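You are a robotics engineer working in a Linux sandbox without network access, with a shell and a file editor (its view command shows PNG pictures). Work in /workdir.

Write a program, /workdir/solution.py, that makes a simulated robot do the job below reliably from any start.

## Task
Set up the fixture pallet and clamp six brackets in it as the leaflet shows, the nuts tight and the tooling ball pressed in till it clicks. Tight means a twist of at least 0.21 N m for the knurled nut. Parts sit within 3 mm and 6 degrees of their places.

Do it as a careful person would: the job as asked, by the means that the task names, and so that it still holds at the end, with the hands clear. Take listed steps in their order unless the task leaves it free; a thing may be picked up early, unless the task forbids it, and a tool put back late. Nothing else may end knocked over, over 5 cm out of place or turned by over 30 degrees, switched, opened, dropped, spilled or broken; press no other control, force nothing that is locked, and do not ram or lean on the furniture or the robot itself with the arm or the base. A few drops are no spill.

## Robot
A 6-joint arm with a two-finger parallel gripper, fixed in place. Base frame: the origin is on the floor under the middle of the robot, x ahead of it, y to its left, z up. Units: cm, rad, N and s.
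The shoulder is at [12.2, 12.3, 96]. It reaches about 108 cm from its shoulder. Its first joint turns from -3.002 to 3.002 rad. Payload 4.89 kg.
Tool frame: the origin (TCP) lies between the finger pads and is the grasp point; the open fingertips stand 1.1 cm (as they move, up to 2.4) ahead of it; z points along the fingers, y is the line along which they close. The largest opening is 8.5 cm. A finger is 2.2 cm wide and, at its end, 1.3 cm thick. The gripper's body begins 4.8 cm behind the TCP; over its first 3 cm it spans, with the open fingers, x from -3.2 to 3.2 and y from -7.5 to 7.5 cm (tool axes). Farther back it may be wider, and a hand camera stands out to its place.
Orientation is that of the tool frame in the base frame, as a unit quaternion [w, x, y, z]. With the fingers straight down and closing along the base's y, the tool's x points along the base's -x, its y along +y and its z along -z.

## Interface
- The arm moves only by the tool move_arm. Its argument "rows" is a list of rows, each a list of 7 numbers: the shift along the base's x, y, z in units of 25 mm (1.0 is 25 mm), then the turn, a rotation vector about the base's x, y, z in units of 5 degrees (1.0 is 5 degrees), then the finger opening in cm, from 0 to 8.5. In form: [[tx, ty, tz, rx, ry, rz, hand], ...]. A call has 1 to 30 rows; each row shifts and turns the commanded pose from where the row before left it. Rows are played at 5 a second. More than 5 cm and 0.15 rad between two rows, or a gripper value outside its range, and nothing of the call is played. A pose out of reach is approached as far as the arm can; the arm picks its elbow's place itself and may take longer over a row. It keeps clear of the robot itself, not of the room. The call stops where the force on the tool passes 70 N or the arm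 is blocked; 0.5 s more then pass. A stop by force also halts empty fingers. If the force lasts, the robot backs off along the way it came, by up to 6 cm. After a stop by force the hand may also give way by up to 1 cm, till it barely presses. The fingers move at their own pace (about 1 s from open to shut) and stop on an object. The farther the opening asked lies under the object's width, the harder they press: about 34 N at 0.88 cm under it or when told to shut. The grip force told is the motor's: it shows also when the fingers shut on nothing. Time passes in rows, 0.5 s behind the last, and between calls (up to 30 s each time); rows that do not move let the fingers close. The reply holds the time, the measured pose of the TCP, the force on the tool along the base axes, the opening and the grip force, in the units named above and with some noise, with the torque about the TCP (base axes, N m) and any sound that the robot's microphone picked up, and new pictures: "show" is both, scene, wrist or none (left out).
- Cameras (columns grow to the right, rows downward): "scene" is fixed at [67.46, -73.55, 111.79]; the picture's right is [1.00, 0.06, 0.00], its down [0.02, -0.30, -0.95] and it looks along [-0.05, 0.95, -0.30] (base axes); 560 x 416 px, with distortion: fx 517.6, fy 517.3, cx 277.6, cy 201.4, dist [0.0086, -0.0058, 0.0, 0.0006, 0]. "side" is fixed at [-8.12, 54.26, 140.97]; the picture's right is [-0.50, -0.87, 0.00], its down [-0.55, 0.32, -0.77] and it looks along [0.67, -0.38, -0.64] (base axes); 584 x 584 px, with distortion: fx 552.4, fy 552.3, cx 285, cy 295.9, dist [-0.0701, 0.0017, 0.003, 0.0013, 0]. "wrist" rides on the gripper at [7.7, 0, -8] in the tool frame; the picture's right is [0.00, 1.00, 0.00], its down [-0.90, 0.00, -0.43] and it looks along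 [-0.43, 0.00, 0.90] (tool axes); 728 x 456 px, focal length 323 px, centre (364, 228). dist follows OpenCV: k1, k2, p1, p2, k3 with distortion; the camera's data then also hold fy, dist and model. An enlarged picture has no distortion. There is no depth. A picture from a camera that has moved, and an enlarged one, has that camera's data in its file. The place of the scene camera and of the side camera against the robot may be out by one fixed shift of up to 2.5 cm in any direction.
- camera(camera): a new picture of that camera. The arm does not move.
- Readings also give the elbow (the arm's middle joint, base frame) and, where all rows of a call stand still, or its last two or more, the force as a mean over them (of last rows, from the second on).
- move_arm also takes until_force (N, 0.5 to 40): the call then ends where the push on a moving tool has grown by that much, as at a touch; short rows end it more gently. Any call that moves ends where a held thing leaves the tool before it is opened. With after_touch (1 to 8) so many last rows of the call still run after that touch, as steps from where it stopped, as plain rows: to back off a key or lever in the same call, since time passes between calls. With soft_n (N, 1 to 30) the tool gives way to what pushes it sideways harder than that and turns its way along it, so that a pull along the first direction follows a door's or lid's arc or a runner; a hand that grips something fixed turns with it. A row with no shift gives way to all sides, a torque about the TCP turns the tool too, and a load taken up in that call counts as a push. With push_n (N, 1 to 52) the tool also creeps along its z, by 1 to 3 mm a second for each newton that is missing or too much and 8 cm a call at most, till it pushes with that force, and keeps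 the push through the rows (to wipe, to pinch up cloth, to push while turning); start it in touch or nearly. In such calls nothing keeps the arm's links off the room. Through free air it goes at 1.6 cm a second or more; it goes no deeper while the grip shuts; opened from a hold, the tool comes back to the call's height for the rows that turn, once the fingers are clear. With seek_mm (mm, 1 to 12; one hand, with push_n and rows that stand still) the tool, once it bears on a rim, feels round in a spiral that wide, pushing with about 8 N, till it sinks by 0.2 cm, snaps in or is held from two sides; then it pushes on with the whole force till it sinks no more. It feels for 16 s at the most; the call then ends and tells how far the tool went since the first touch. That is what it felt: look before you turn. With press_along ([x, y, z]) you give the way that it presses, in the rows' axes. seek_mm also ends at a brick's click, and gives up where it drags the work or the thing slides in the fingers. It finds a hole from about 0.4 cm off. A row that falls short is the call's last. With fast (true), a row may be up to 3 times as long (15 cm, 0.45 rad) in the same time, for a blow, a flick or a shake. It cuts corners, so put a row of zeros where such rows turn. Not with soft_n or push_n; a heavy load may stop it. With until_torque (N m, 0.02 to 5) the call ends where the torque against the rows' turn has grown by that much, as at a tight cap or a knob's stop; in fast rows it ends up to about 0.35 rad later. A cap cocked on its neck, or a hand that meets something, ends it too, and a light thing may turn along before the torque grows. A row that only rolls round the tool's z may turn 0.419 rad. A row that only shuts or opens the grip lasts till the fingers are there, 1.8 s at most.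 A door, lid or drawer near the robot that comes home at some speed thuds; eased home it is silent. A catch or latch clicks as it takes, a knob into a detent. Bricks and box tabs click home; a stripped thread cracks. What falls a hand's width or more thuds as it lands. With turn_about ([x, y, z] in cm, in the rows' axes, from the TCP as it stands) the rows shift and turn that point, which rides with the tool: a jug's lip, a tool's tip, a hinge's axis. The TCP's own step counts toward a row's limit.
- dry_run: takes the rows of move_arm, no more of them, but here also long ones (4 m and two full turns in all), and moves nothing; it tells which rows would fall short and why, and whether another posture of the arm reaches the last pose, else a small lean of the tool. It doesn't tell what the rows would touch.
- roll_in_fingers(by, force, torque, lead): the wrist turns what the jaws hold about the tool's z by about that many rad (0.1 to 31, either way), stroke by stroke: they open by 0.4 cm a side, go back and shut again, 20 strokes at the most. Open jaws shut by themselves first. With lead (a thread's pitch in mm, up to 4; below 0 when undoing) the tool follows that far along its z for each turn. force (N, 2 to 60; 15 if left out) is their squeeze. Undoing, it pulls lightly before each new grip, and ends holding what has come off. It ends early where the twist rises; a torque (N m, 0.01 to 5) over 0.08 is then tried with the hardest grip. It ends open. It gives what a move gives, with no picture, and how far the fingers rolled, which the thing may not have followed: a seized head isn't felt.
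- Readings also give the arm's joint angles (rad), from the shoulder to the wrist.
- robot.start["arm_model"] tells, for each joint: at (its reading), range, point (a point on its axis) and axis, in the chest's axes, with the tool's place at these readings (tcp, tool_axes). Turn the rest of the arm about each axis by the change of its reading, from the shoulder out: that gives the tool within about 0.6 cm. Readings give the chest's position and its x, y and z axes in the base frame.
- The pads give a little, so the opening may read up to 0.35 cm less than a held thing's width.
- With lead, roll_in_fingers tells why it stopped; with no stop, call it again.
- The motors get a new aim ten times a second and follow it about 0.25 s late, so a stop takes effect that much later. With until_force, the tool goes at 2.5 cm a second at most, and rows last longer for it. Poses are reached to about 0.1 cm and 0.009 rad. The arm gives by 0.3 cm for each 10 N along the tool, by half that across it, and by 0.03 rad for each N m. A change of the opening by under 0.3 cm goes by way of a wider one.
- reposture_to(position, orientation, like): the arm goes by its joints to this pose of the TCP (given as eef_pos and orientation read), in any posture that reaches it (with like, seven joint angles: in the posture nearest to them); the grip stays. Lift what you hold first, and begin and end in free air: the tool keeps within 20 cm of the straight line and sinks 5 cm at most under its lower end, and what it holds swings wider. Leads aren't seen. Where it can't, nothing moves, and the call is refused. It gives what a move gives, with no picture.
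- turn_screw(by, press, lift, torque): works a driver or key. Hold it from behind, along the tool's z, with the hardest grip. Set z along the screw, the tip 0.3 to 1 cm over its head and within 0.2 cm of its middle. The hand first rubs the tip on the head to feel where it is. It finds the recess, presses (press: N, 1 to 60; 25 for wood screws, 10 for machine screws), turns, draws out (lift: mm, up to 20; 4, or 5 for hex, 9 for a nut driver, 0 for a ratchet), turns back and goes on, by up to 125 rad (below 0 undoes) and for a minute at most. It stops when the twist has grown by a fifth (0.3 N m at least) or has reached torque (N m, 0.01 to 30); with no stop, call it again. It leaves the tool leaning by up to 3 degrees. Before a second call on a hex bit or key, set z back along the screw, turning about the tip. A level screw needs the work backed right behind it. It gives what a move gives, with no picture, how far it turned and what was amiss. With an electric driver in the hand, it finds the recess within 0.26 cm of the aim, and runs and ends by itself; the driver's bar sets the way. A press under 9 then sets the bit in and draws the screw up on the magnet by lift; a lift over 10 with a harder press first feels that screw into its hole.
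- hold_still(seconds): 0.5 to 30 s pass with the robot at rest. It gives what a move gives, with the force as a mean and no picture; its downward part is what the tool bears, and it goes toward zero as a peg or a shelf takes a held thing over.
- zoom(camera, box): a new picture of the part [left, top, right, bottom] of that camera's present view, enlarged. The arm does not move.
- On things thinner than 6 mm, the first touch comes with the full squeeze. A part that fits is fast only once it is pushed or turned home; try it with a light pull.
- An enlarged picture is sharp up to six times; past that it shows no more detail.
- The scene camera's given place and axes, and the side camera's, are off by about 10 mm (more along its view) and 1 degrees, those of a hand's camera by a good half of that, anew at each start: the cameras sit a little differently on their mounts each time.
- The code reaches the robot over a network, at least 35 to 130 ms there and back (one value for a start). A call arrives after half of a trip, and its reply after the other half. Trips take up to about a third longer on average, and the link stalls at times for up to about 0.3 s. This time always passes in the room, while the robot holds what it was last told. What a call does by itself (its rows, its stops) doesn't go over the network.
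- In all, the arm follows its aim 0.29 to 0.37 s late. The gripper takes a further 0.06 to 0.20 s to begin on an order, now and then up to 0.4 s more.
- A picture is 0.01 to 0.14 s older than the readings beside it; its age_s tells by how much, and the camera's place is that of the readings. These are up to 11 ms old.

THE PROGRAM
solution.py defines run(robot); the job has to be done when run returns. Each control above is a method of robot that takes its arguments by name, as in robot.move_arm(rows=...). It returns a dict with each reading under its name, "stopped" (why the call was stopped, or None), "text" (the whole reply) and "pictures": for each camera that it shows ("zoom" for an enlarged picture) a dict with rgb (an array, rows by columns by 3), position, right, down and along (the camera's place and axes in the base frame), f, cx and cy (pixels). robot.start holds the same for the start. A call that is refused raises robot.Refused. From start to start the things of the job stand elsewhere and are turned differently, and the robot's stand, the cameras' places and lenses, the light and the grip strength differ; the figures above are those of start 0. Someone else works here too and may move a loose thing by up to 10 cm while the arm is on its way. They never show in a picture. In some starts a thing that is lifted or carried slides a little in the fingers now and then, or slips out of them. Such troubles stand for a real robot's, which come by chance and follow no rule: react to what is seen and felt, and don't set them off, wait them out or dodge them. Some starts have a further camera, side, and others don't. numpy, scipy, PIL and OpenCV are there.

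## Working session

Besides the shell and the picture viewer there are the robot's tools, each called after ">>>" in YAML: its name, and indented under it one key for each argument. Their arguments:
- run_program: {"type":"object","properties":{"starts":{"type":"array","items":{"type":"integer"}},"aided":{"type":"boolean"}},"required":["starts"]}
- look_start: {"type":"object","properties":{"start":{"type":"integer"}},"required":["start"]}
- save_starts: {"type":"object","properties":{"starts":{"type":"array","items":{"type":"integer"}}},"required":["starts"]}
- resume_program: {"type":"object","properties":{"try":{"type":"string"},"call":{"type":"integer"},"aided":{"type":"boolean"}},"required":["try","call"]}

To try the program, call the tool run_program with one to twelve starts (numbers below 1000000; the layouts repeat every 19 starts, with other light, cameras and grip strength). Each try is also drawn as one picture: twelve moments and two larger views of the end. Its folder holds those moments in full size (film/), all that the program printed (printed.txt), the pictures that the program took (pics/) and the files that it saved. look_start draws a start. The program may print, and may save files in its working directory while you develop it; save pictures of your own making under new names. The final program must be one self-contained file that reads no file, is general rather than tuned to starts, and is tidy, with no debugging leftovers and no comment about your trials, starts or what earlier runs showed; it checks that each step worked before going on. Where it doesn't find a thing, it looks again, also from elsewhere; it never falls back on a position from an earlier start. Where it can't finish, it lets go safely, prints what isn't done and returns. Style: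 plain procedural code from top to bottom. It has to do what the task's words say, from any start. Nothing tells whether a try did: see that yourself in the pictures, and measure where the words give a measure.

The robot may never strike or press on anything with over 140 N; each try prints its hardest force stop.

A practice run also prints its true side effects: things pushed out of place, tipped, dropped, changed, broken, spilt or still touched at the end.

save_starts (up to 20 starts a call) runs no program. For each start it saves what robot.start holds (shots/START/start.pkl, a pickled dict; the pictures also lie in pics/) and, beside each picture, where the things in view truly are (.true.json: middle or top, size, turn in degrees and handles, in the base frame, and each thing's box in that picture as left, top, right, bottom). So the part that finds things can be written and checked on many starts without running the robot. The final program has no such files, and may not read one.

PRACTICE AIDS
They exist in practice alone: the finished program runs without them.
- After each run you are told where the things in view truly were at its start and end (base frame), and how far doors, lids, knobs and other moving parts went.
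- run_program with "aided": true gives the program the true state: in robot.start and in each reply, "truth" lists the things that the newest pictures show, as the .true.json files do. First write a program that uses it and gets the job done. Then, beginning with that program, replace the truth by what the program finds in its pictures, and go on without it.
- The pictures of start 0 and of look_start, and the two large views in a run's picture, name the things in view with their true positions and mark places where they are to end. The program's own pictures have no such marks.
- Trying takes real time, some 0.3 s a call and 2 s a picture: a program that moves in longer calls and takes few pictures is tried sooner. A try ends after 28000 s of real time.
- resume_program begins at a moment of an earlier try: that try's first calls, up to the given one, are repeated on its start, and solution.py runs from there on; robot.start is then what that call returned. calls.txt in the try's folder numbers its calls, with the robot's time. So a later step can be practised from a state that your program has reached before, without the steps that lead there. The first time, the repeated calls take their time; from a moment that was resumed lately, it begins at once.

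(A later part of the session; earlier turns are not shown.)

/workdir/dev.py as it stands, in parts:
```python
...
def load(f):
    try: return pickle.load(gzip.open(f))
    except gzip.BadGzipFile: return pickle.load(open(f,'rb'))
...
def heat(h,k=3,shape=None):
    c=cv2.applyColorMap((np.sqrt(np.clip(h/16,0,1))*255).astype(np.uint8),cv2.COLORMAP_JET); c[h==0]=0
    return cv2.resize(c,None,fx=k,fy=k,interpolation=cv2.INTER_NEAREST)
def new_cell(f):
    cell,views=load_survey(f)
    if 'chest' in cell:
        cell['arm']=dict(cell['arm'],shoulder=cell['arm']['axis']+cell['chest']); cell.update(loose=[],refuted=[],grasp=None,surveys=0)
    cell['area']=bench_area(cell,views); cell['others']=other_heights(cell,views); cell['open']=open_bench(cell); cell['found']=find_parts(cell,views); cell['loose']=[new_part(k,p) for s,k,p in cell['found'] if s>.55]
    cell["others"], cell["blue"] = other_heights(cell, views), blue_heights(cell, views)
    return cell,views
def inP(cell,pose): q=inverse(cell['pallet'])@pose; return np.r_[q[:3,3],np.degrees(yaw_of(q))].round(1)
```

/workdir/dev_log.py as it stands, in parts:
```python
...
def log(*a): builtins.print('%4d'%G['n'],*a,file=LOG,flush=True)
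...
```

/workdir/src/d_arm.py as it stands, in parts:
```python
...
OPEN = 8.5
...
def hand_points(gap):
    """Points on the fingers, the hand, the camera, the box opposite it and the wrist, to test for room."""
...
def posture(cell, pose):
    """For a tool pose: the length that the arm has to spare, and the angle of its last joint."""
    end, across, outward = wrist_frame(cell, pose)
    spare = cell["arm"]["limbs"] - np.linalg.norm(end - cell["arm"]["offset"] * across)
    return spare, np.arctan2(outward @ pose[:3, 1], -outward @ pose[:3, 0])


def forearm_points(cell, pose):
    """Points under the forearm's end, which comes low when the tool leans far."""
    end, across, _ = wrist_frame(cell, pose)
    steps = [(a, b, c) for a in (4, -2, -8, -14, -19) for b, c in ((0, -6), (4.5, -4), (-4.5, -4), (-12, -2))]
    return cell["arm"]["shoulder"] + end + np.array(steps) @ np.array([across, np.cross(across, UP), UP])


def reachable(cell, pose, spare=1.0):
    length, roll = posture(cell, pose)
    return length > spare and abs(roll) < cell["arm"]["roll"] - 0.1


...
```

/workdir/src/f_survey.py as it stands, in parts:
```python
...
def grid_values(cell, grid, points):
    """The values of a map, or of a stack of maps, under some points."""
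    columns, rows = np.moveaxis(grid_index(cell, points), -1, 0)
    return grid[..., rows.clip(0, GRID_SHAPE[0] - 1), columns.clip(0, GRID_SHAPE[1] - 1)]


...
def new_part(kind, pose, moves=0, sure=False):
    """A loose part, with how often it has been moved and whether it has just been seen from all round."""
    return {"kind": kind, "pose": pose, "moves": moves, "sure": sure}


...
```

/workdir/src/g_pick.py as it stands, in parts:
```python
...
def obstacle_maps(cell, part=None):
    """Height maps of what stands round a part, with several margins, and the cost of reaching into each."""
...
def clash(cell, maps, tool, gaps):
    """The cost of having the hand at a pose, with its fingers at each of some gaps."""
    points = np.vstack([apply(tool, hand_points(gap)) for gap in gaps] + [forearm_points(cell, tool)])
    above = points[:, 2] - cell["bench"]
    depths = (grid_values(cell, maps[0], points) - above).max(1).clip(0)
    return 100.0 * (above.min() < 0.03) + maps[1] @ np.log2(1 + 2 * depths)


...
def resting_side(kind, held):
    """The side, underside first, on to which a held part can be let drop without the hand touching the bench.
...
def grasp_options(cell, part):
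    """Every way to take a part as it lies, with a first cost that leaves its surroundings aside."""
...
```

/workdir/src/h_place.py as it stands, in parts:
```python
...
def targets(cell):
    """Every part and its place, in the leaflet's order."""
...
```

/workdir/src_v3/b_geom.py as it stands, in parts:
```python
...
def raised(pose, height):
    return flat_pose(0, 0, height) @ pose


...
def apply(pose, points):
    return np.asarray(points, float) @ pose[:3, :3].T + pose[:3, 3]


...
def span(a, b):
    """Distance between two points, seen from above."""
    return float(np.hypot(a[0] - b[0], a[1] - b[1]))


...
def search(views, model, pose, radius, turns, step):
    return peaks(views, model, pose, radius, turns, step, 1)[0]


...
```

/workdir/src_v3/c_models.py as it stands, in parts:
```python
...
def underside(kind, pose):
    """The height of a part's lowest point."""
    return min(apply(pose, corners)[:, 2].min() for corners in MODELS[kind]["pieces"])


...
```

View /workdir/m.png

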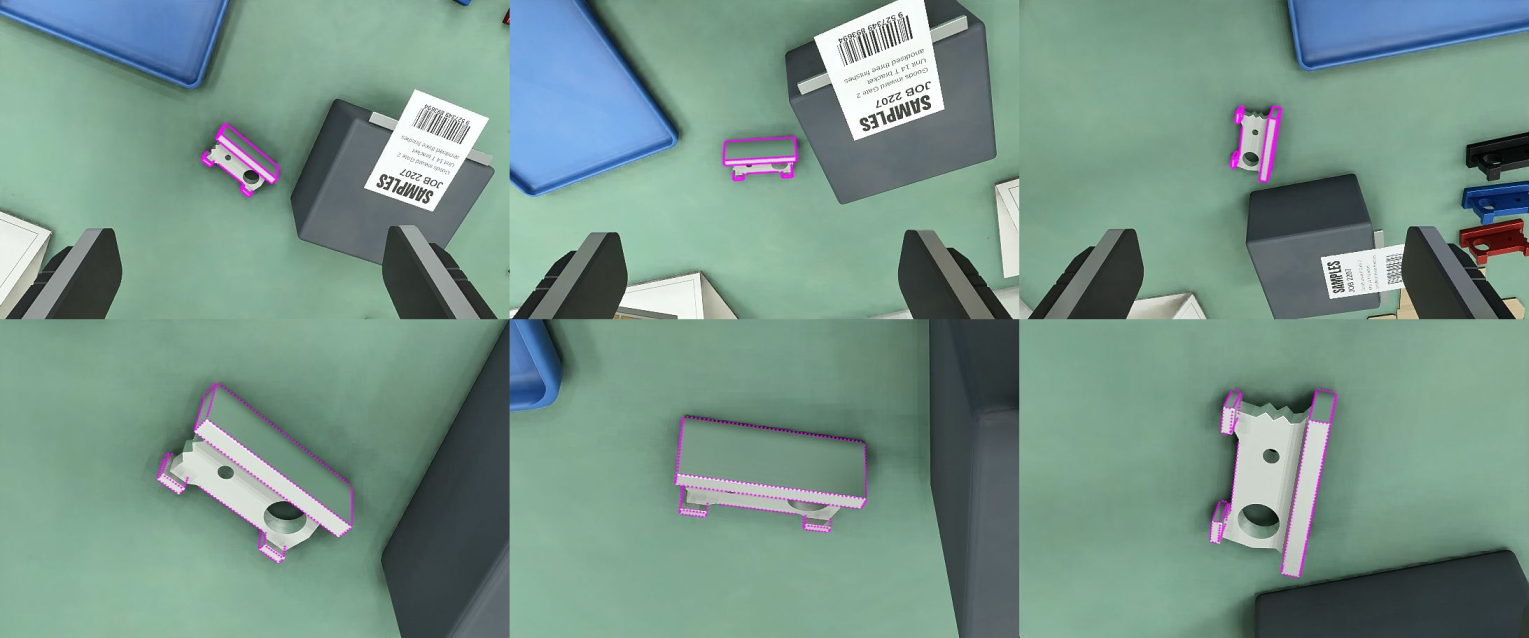

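```bash
cd /workdir && cat > rolls.py <<'EOF'
import glob,re,sys
for f in sorted(glob.glob('runs/%s_start*/log.txt'%sys.argv[1])):
    out=f[9:-8]+':'
    for l in open(f):
        if 'ROLL' in l:
            z=re.search(r'eef_pos: \[.*?, .*?, (.*?)\]',l)[1]; r=float(re.search(r'rolled: ([\d.]+)',l)[1]); n=re.search(r'strokes: (\d+)',l)[1]
            st='T' if 'rose to the torque' in l else ('S'+re.search(r'about ([\d.]+)',l)[1] if 'slip' in l else '?' if 'stopped' in l else '')
            out+=' %s/%.0f%s'%(z[1:],r,st)
        if 'seat nut' in l: out+=' |'
    print(out)
EOF
python3 rolls.py 020; python3 rolls.py 022
```

```text
start38: 4.72/19 4.36/15T | 4.5/19 4.27/15T | 4.68/19 4.4/15T |
start39: 4.67/19 4.36/15T | 4.57/19 4.33/15T | 4.67/19 4.42/15T |
start40: 4.63/19 4.37/16 4.39/0T | 4.72/19 4.38/16 4.38/0T | 4.84/19 4.67/15T |
start41: 4.78/19 4.6/15T | 4.69/19 4.45/15T | 4.59/19 4.36/15T |
start42: 4.64/19 4.5/15T | 4.66/19 4.31/15T | 4.54/19 4.29/15T |
start43: 4.69/18 4.39/15T | 5.04/19 4.93/15T | 4.68/19 4.39/15T |
start44: 4.75/18 4.4/16 4.38/0T | 4.72/19 4.38/15T | 5.1/19 4.85/16 4.89/3T |
start45: 4.64/19 4.38/15T | 4.66/19 4.39/15T | 4.62/19 4.34/16 4.19/9 4.03/10 3.95/10T |
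start46: 4.73/19 4.37/15T | 4.63/19 4.34/16 4.36/0T | 4.63/19 4.36/15T |
start47: 4.68/19 4.38/15T | 4.78/19 4.34/15T | 4.67/19 4.34/15T |
start48: 4.7/19 4.43/15T | 4.73/19 4.41/15T | 4.8/19 4.51/15T |
start49: 4.73/19 4.4/15T | 4.68/19 4.35/15T | 4.87/19 4.6/15T |
start50: 4.98/18 4.67/15T | 4.72/19 4.54/16 4.37/12 4.21/14 4.17/3S0.26 | 4.11/15 3.76/16 3.57/13 3.53/11T | 4.67/19 4.36/16 4.13/11T |
start51: 4.69/19 4.34/15T | 4.68/19 4.38/15T | 4.67/19 4.58/15T |
start52: 4.71/19 4.33/15T | 4.67/19 4.37/15T | 4.65/19 4.35/15T |
start53: 4.66/19 4.41/15T | 4.83/19 4.49/15T | 4.72/19 4.37/15T |
start54: 4.74/19 4.62/15T | 4.69/19 4.41/15T | 4.59/19 4.46/15T |
start55: 4.61/19 4.5/16 4.58/0T | 4.73/19 4.44/15T | 4.85/19 4.62/15T |
start56: 4.68/19 4.36/15T | 4.74/19 4.56/15T | 4.67/19 4.37/15T |
start57: 4.38/19 4.14/15T | 4.55/19 4.35/15T | 4.69/19 4.37/15T |
start58: 4.61/19 4.38/15T | 4.65/19 4.37/15T | 4.74/19 4.36/15T |
start59: 4.59/19 4.38/15T | 4.64/19 4.34/15T | 4.64/19 4.44/15T |
start60: 4.76/19 4.7/15T | 4.7/19 4.39/15T | 4.69/19 4.39/15T |
start61:
```

```bash
cd /workdir && cat > t32.py <<'EOF'
from dev import *
s=load('runs/022_start61/h0286_bracket.pkl'); cell=s['cell']; pose=s['result'][1]; kind='bracket'
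pose=raised(pose,max(0,cell['bench']-underside(kind,pose))); part=new_part(kind,pose); cell['loose'].append(part)
target=[t for k,t in targets(cell) if k=='bracket'][0]; maps=obstacle_maps(cell,part)
print(span(pose[:3,3],cell['arm']['shoulder']))
R=[]
for g in grasp_options(cell,part):
    t=g['tool']; ok=reachable(cell,t,.6) and reachable(cell,raised(t,3),.3); rs=resting_side(kind,g['held'])
    op=min(OPEN,g['width']+.7); pts=np.vstack([apply(t,hand_points(gap)) for gap in (op,g['width'])]+[forearm_points(cell,t)]); above=pts[:,2]-cell['bench']
    R.append((clash(cell,maps,t,(op,g['width'])),'w%.1f lean %.0f hd %.0f ok %d %s rest %s min %.2f'%(g['width'],np.degrees(np.arcsin(-t[2,0])),inP(cell,t)[3]+180,ok,np.array(posture(cell,t)),rs and rs[0],above.min()),(grid_values(cell,maps[0],pts)-above).max(1).clip(0).round(1)))
for r in sorted(R,key=lambda r:r[0])[:14]: print('%.1f'%r[0],*r[1:])
print([r[0].round() for r in R if r[1].startswith('w3')])
cv2.imwrite('m.png',np.hstack([heat(m,5)[150:750,:600] for m in (maps[0][4],maps[0][6])]))
EOF
rm -f m.png; python3 t32.py
```

```text
87.9022969732353
0.0 w5.8 lean 20 hd 249 ok 0 [-4.927 -2.665] rest (0, 0, -1) min 0.06 [0. 0. 0. 0. 0. 0. 0. 0.]
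0.0 w5.8 lean 30 hd 249 ok 0 [-8.897 -2.716] rest (0, 0, -1) min 0.06 [0. 0. 0. 0. 0. 0. 0. 0.]
0.0 w5.8 lean 38 hd 249 ok 0 [-12.063  -2.762] rest (0, 0, -1) min 0.06 [0. 0. 0. 0. 0. 0. 0. 0.]
0.0 w5.8 lean 20 hd 249 ok 0 [-4.927 -2.665] rest (0, 0, -1) min 0.06 [0. 0. 0. 0. 0. 0. 0. 0.]
0.0 w5.8 lean 30 hd 249 ok 0 [-8.897 -2.716] rest (0, 0, -1) min 0.06 [0. 0. 0. 0. 0. 0. 0. 0.]
0.0 w5.8 lean 38 hd 249 ok 0 [-12.063  -2.762] rest (0, 0, -1) min 0.06 [0. 0. 0. 0. 0. 0. 0. 0.]
0.7 w5.8 lean -40 hd 69 ok 0 [-12.824   0.367] rest (0, 0, -1) min 0.06 [0.  0.  0.  0.  0.  2.1 0.  0. ]
0.7 w5.8 lean -40 hd 69 ok 0 [-12.824   0.367] rest (0, 0, -1) min 0.06 [0.  0.  0.  0.  0.  2.1 0.  0. ]
1.3 w5.8 lean 10 hd 249 ok 0 [-1.343 -2.626] rest (0.985, 0, 0.173) min 0.07 [ 0.   0.   0.   0.   0.  10.6  0.   0. ]
1.3 w5.8 lean 10 hd 249 ok 0 [-1.343 -2.626] rest (0.985, 0, 0.173) min 0.07 [ 0.   0.   0.   0.   0.  10.6  0.   0. ]
1.5 w6.6 lean 30 hd 249 ok 0 [-7.591 -2.709] rest (0, 0, -1) min 0.11 [ 0.   0.   0.   0.   0.  14.7  0.   0. ]
5.5 w5.8 lean -30 hd 69 ok 0 [-8.897  0.425] rest (0, 0, -1) min 0.06 [0. 0. 0. 0. 3. 9. 0. 0.]
5.5 w5.8 lean -30 hd 69 ok 0 [-8.897  0.425] rest (0, 0, -1) min 0.06 [0. 0. 0. 0. 3. 9. 0. 0.]
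6.8 w6.6 lean 20 hd 249 ok 0 [-3.726 -2.658] rest (0.985, 0, 0.173) min 0.35 [ 0.   0.   0.   0.   5.2 14.8  0.   0. ]
[np.float64(128.0), np.float64(128.0), np.float64(127.0), np.float64(123.0), np.float64(115.0), np.float64(114.0), np.float64(110.0), np.float64(105.0), np.float64(104.0), np.float64(104.0), np.float64(104.0), np.float64(128.0), np.float64(105.0), np.float64(104.0), np.float64(104.0), np.float64(107.0), np.float64(108.0), np.float64(112.0), np.float64(121.0), np.float64(120.0), np.float64(122.0), np.float64(124.0), np.float64(127.0), np.float64(144.0)]
```

View /workdir/m.png

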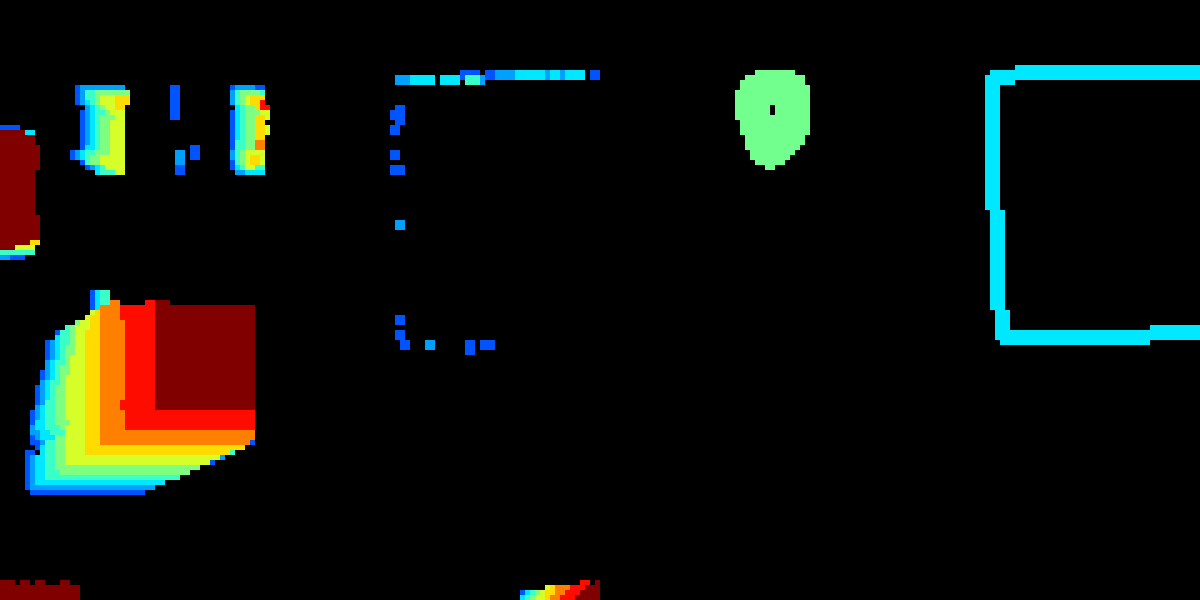

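```bash
cd /workdir; ls; wc -l src/*; cat src/a_head* src/b_geom*
```

```text
__pycache__
ana.py
balls.txt
both.sh
build.sh
dev.py
dev_drop.py
dev_fast.py
dev_log.py
dev_m1.py
dev_m2.py
dev_m3.py
dev_survey.py
e1.py
e2.py
e3.py
ed.py
ev.sh
evs.sh
lg.sh
lib_explore.py
m.png
mont.py
o1.txt
o2.txt
pics
prof
rolls.py
runs
shots
slips.py
solution.py
src
src_v1
src_v2
src_v3
start0
t1.py
t10.py
t11.py
t12.py
t13.py
t14.py
t15.py
t16.py
t17.py
t18.py
t19.py
t2.py
t20.py
t21.py
t22.py
t23.py
t24.py
t25.py
t26.py
t27.py
t28.py
t29.py
t3.py
t30.py
t31.py
t32.py
t4.py
t5.py
t6.py
t7.py
t8.py
t9.py
th.py
tmp
   14 src/a_head.py
  366 src/b_geom.py
  158 src/c_models.py
  262 src/d_arm.py
  113 src/e_pallet.py
  393 src/f_survey.py
  309 src/g_pick.py
  222 src/h_place.py
 1837 total
"""Set up the fixture pallet: three nests, six brackets, three straps, washers and nuts, and the tooling ball.

Lengths are in cm and angles in rad.  A pose is a 4 x 4 matrix.  The pallet's frame has its origin at the foot of
the middle stud, x along the studs towards the datum bush, y to the back and z up.  A part's frame has its origin in
the middle of its underside.
"""
from functools import lru_cache

import cv2
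import numpy as np
from scipy.optimize import least_squares
from scipy.spatial import ConvexHull
from scipy.spatial.transform import Rotation

# ---------------------------------------------------------------- poses

UP = np.array([0.0, 0.0, 1.0])


def make_pose(shift=(0, 0, 0), turn=(0, 0, 0)):
    pose = np.eye(4)
    pose[:3, :3] = cv2.Rodrigues(np.array(turn, float))[0]
    pose[:3, 3] = shift
    return pose


def flat_pose(x, y, z, yaw=0.0):
    return make_pose((x, y, z), (0, 0, yaw))


def raised(pose, height):
    return flat_pose(0, 0, height) @ pose


def inverse(pose):
    return np.linalg.inv(pose)


def apply(pose, points):
    return np.asarray(points, float) @ pose[:3, :3].T + pose[:3, 3]


def turn_of(pose):
    return Rotation.from_matrix(pose[:3, :3]).as_rotvec()


def yaw_of(pose):
    return np.arctan2(pose[1, 0], pose[0, 0])


def shifted(pose, values):
    """The pose moved by values[:3] and turned about its own origin by values[3:], in the outer frame's axes."""
    turn = (0, 0, values[3]) if len(values) == 4 else values[3:]
    return flat_pose(*(pose[:3, 3] + values[:3])) @ make_pose(turn=turn) @ flat_pose(*-pose[:3, 3]) @ pose


def difference(pose, other):
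    """The shift and turn that take the other pose to this one."""
    return np.r_[pose[:3, 3] - other[:3, 3], turn_of(pose @ inverse(other))]


def wrap(angle, period=2 * np.pi):
    return (angle + period / 2) % period - period / 2


def unit(vectors):
    return vectors / np.maximum(np.linalg.norm(vectors, axis=-1, keepdims=True), 1e-9)


def span(a, b):
    """Distance between two points, seen from above."""
    return float(np.hypot(a[0] - b[0], a[1] - b[1]))


def best_of(scored):
    """The (score, thing) pair with the highest score."""
    return max(scored, key=lambda item: item[0])


# ---------------------------------------------------------------- wire models

def new_model(step):
    """Fixed edges, round bodies whose outline depends on the view, and convex solids that hide edges."""
    return {"step": step, "edges": [], "rods": [], "balls": [], "pieces": [], "solids": []}


def add_line(model, a, b):
    a, b = np.array(a, float), np.array(b, float)
    count = max(2, int(round(np.linalg.norm(b - a) / model["step"])))
    share = (np.arange(count)[:, None] + 1.0) / (count + 1)
    model["edges"].append((a + share * (b - a), np.tile(unit(b - a), (count, 1))))


def add_loop(model, corners):
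    for a, b in zip(corners, corners[1:] + corners[:1]):
        add_line(model, a, b)


def rectangle(x0, x1, y0, y1, z):
    return [(x0, y0, z), (x1, y0, z), (x1, y1, z), (x0, y1, z)]


def add_circle(model, centre, radius, axis=2):
    count = max(14, int(round(2 * np.pi * radius / model["step"])))
    angle = np.arange(count) * 2 * np.pi / count
    radial = np.roll(np.stack([np.cos(angle), np.sin(angle), 0 * angle], 1), axis - 2, 1)
    tangent = np.roll(np.stack([-np.sin(angle), np.cos(angle), 0 * angle], 1), axis - 2, 1)
    model["edges"].append((np.array(centre) + radius * radial, tangent))


def add_hole(model, x, y, radius, height):
    add_circle(model, (x, y, 0), radius)
    add_circle(model, (x, y, height), radius)


def solid_of(corners):
    """The convex body round some corners, as the normals and offsets of its faces."""
    faces = np.unique(ConvexHull(corners).equations.round(5), axis=0)
    return faces[:, :3], -faces[:, 3]


def add_solid(model, corners):
    model["pieces"].append(np.array(corners, float))
    model["solids"].append(solid_of(corners))


def block(x0, x1, y0, y1, z0, z1):
    return rectangle(x0, x1, y0, y1, z0) + rectangle(x0, x1, y0, y1, z1)


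def prism(x, y, radius, z0, z1):
    return [(x + radius * np.cos(a), y + radius * np.sin(a), z) for a in np.arange(16) * np.pi / 8 for z in (z0, z1)]


def add_box(model, x0, x1, y0, y1, z0, z1):
    top, bottom = rectangle(x0, x1, y0, y1, z1), rectangle(x0, x1, y0, y1, z0)
    add_loop(model, top)
    add_loop(model, bottom)
    for a, b in zip(top, bottom):
        add_line(model, a, b)
    add_solid(model, top + bottom)


def add_rod(model, x, y, radius, z0, z1, rims=()):
    model["rods"].append((x, y, radius, z0, z1))
    add_solid(model, prism(x, y, 0.995 * radius, z0, z1))
    for z in rims:
        add_circle(model, (x, y, z), radius)


def points_on(pieces, spacing):
    """The corners of some convex pieces and the points halfway between them, thinned out to a spacing."""
    points = np.vstack([((corners[:, None] + corners) / 2).reshape(-1, 3) for corners in pieces])
    return points[np.unique((points / spacing).round(), axis=0, return_index=True)[1]]


def hidden(points, eye, solids):
    """Which points have a solid between themselves and the eye."""
    result = np.zeros(len(points), bool)
    for normals, offsets in solids:
        outside = normals @ points.T - (offsets - 0.015)[:, None]
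        rate = (normals @ eye - offsets + 0.015)[:, None] - outside + 1e-9
        crossing = -outside / rate
        first = np.where(rate < 0, crossing, 0).max(0, initial=0)
        result |= first < np.where(rate < 0, 1, crossing).min(0, initial=1)
    return result


def outline(model, eye):
    """The model's edges as seen from the eye, hidden ones included: a list of (points, tangents)."""
    edges = list(model["edges"])
    for x, y, radius, z0, z1 in model["rods"]:
        count = max(2, int(round((z1 - z0) / model["step"])))
        heights = z0 + (z1 - z0) * (np.arange(count) + 1.0) / (count + 1)
        away = span(eye, (x, y))
        if away > 3 * radius:
            for side in (-1, 1):
                angle = np.arctan2(eye[1] - y, eye[0] - x) + side * np.arccos(radius / away)
                foot = np.array([x + radius * np.cos(angle), y + radius * np.sin(angle), 0])
                edges.append((foot + heights[:, None] * UP, np.tile(UP, (count, 1))))
    for centre, radius in model["balls"]:
        sight = unit(eye - centre)
        first = unit(np.cross(sight, (0.6, 0.8, 0)))
        second = np.cross(sight, first)
        angle = np.arange(40)[:, None] * np.pi / 20
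        edges.append((centre + radius * (np.cos(angle) * first + np.sin(angle) * second),
                      np.cos(angle) * second - np.sin(angle) * first))
    return edges


# ---------------------------------------------------------------- pictures

def project(view, points):
    local = (points - view["pose"][:3, 3]) @ view["pose"][:3, :3]
    return view["centre"] + view["f"] * local[..., :2] / np.maximum(local[..., 2:], 0.5)


def sight_lines(view, pixels):
    flat = (np.asarray(pixels, float) - view["centre"]) / view["f"]
    return np.concatenate([flat, np.ones_like(flat[..., :1])], -1) @ view["pose"][:3, :3].T


def on_plane(view, pixels, z):
    lines, eye = sight_lines(view, pixels), view["pose"][:3, 3]
    return eye + lines * (z - eye[2]) / np.minimum(lines[..., 2:], -1e-3)


def in_picture(view, pixels, margin):
    height, width = view["rgb"].shape[:2]
    u, v = pixels[..., 0], pixels[..., 1]
    return (u >= margin) & (v >= margin) & (u <= width - 1 - margin) & (v <= height - 1 - margin)


def mask_at(view, mask, points):
    """A mask's values at points in the room; False outside the picture."""
    pixels = project(view, points)
    spots = np.rint(pixels).astype(int)
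    return in_picture(view, pixels, 0) & mask[spots[..., 1].clip(0, mask.shape[0] - 1),
                                              spots[..., 0].clip(0, mask.shape[1] - 1)]


def disc(radius):
    return cv2.getStructuringElement(cv2.MORPH_ELLIPSE, (2 * radius + 1, 2 * radius + 1))


def silhouette(view, pieces, margin):
    """The pixels that some convex pieces cover, and a margin round them."""
    covered = np.zeros(view["rgb"].shape[:2], np.uint8)
    for corners in pieces:
        cv2.fillConvexPoly(covered, cv2.convexHull(project(view, corners).astype(np.int32)), 1)
    return cv2.dilate(covered, disc(margin)) > 0


def sample(image, pixels):
    grid = np.asarray(pixels, np.float32).reshape(len(pixels), -1, 2)
    values = cv2.remap(image, grid, None, cv2.INTER_LINEAR, borderMode=cv2.BORDER_REPLICATE)
    return values.reshape(pixels.shape[:-1] + image.shape[2:])


def tones(view):
    """The picture with its dark shades spread out, so that edges count alike on black and on bright parts."""
    if "tones" not in view:
        view["tones"] = cv2.GaussianBlur(np.sqrt(view["rgb"].astype(np.float32) + 6) * 16, (0, 0), 0.9)
    return view["tones"]


def seen_edges(view, model, pose):
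    """The visible edge points in the model's frame, their pixels, and the edges' normals in the picture."""
    eye = apply(inverse(pose), view["pose"][:3, 3])
    edges = outline(model, eye)
    points, tangents = np.vstack([e[0] for e in edges]), np.vstack([e[1] for e in edges])
    world = apply(pose, points)
    pixels = project(view, world)
    keep = in_picture(view, pixels, 4) & (np.abs(np.sum(unit(eye - points) * tangents, 1)) < 0.96)
    keep &= ~hidden(points, eye, model["solids"])
    doubtful = keep & ~mask_at(view, view["unscreened"], world)
    if doubtful.any():
        keep[doubtful] = ~hidden(world[doubtful], view["pose"][:3, 3], view["screens"])
    along = unit(project(view, apply(pose, points + 0.01 * tangents)) - pixels)
    return points[keep], pixels[keep], np.stack([-along[:, 1], along[:, 0]], 1)[keep]


def match_edges(view, pixels, normals, reach):
    """For each model point, the offset (px) along its normal to the likeliest edge, and how clear that edge is."""
    steps = np.arange(-int(reach) - 2, int(reach) + 3)
    along = np.stack([normals[:, 1], -normals[:, 0]], 1)
    grid = (pixels[:, None, None] + steps[:, None, None] * normals[:, None, None]
            + np.linspace(-2, 2, 3)[:, None] * along[:, None, None])
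    profile = sample(tones(view), grid).mean(2)
    slope = np.linalg.norm(profile[:, 2:] - profile[:, :-2], axis=2) / 2
    before, here, after = slope[:, :-2], slope[:, 1:-1], slope[:, 2:]
    steps = steps[2:-2]
    merit = np.sqrt(here) * ((here >= before) & (here > after)) * np.exp(-0.7 * (steps / reach) ** 2)
    rows, best = np.arange(len(pixels)), merit.argmax(1)
    a, b, c = before[rows, best], here[rows, best], after[rows, best]
    offset = steps[best] + np.clip((a - c) / np.minimum(2 * (a - 2 * b + c), -1e-6), -0.5, 0.5)
    return offset, np.clip((b - 1.2) / 5, 0, 1) * (merit[rows, best] > 0)


def pixels_per_cm(view, pose):
    return view["f"] / np.linalg.norm(view["pose"][:3, 3] - pose[:3, 3])


def fit_edges(model, scene_of, spread, reaches):
    """Fit parameters so that the model's edges fall on the pictures' edges.

    scene_of(parameters) gives a list of (view, pose of the model); the parameters start at zero and are expected
    within spread.  reaches (cm) says how far edges are looked for in each round.
    """
    spread = np.array(spread, float)
    values = np.zeros(len(spread))
    for reach in reaches:
        matches = []
        for view, pose in scene_of(values):
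            points, pixels, normals = seen_edges(view, model, pose)
            reach_px = max(2.0, reach * pixels_per_cm(view, pose))
            offset, clear = match_edges(view, pixels, normals, reach_px) if len(points) else (np.zeros(0),) * 2
            matches.append((points, pixels + offset[:, None] * normals, normals, clear, np.full(len(points), reach_px)))

        def misses(trial):
            return np.concatenate([np.sum((project(view, apply(pose, m[0])) - m[1]) * m[2], 1)
                                   for (view, pose), m in zip(scene_of(trial), matches)])

        clear, scale = np.concatenate([m[3] for m in matches]), 0.3 * np.concatenate([m[4] for m in matches])
        miss = misses(values)
        slopes = np.stack([(misses(values + 1e-4 * step) - miss) / 1e-4 for step in np.eye(len(values))], 1)
        change = np.zeros(len(values))
        for widen in (2.5, 1.5, 1.0, 1.0):
            weight = clear / (1 + ((miss + slopes @ change) / (widen * scale)) ** 2) ** 2 / (3 * scale) ** 2
            change = -np.linalg.solve(slopes.T @ (slopes * weight[:, None]) + np.diag(spread ** -2),
                                      slopes.T @ (weight * miss) + values / spread ** 2)
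        values = values + change
    return values


def double_angle(normals):
    return np.stack([normals[:, 0] ** 2 - normals[:, 1] ** 2, 2 * normals[:, 0] * normals[:, 1]], 1)


def edge_field(view, shrink):
    """Edge directions as double-angle vectors, at 1 / shrink of the picture's size and within its focus, if any."""
    if ("field", shrink) not in view:
        small, focus = (cv2.resize(image, None, fx=1 / shrink, fy=1 / shrink, interpolation=cv2.INTER_AREA)
                        for image in (tones(view), view.get("focus", np.ones(view["rgb"].shape[:2], np.float32))))
        gx, gy = cv2.Sobel(small, -1, 1, 0) / 8, cv2.Sobel(small, -1, 0, 1) / 8
        xx, yy, xy = (cv2.transform(product, np.ones((1, 3))) for product in (gx * gx, gy * gy, gx * gy))
        view["field", shrink] = np.dstack([xx - yy, 2 * xy]) * (focus / (xx + yy + 40))[..., None]
    return view["field", shrink]


def agreement(view, model, pose, slack=0.05):
    """The share of the model's visible edge points that have an edge of the right direction within slack."""
    points, pixels, normals = seen_edges(view, model, pose)
    if len(points) < 12:
        return 0.0
    slack_px = max(1.0, slack * pixels_per_cm(view, pose))
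    offset, clear = match_edges(view, pixels, normals, slack_px + 2)
    found = sample(edge_field(view, 1), pixels + offset[:, None] * normals)
    parallel = np.sum(unit(found) * double_angle(normals), 1) > 0.5
    return float(np.mean(np.minimum(2 * clear, 1) * (np.abs(offset) < slack_px) * parallel))


def slide_scores(view, model, pose, shifts, step):
    """How well the model's edges suit the picture after each of many shifts, which lie about step apart."""
    points, _, normals = seen_edges(view, model, pose)
    if len(points) < 12:
        return np.zeros(len(shifts))
    shrink, some = max(1, int(round(step * pixels_per_cm(view, pose)))), slice(None, None, 1 + len(points) // 160)
    local = apply(inverse(view["pose"]) @ pose, points[some]).T.astype(np.float32)
    moves = (shifts @ view["pose"][:3, :3]).T.astype(np.float32)
    scale = np.float32(view["f"] / shrink) / (local[2] + moves[2][:, None])
    u, v = ((local[k] + moves[k][:, None]) * scale + np.float32((view["centre"][k] + 0.5) / shrink - 0.5) for k in (0, 1))
    found = cv2.remap(edge_field(view, shrink), u, v, cv2.INTER_NEAREST).reshape(len(shifts), -1)
    return found @ double_angle(normals[some]).ravel().astype(np.float32) / local.shape[1]


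def peaks(views, model, pose, radius, turns, step, count):
    """Slide the model by up to radius and turn it about the vertical; gives the best few (score, pose), set apart."""
    ticks = np.arange(-np.ceil(radius / step), np.ceil(radius / step) + 1) * step
    shifts = np.stack(np.meshgrid(ticks, ticks, 0), -1).reshape(-1, 3)
    shifts = shifts[np.linalg.norm(shifts, axis=1) <= radius + step / 2]
    middle, fits = flat_pose(*apply(pose, model["middle"])), []
    poses = [middle @ flat_pose(0, 0, 0, turn) @ inverse(middle) @ pose for turn in turns]
    scores = np.array([np.mean([slide_scores(view, model, turned, shifts, step) for view in views], 0) for turned in poses])
    for _ in range(count):
        turn, shift = np.unravel_index(scores.argmax(), scores.shape)
        fits.append((scores[turn, shift], flat_pose(*shifts[shift]) @ poses[turn]))
        scores[:, np.linalg.norm(shifts - shifts[shift], axis=1) < 3.5 * step] = -1
    return fits


def search(views, model, pose, radius, turns, step):
    return peaks(views, model, pose, radius, turns, step, 1)[0]


def refine(views, model, pose, spread, reaches):
    """The pose that fits best; spread is how far it may shift (3 values) and turn (1 or 3 values)."""
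    return shifted(pose, fit_edges(model, lambda v: [(view, shifted(pose, v)) for view in views], spread, reaches))
```

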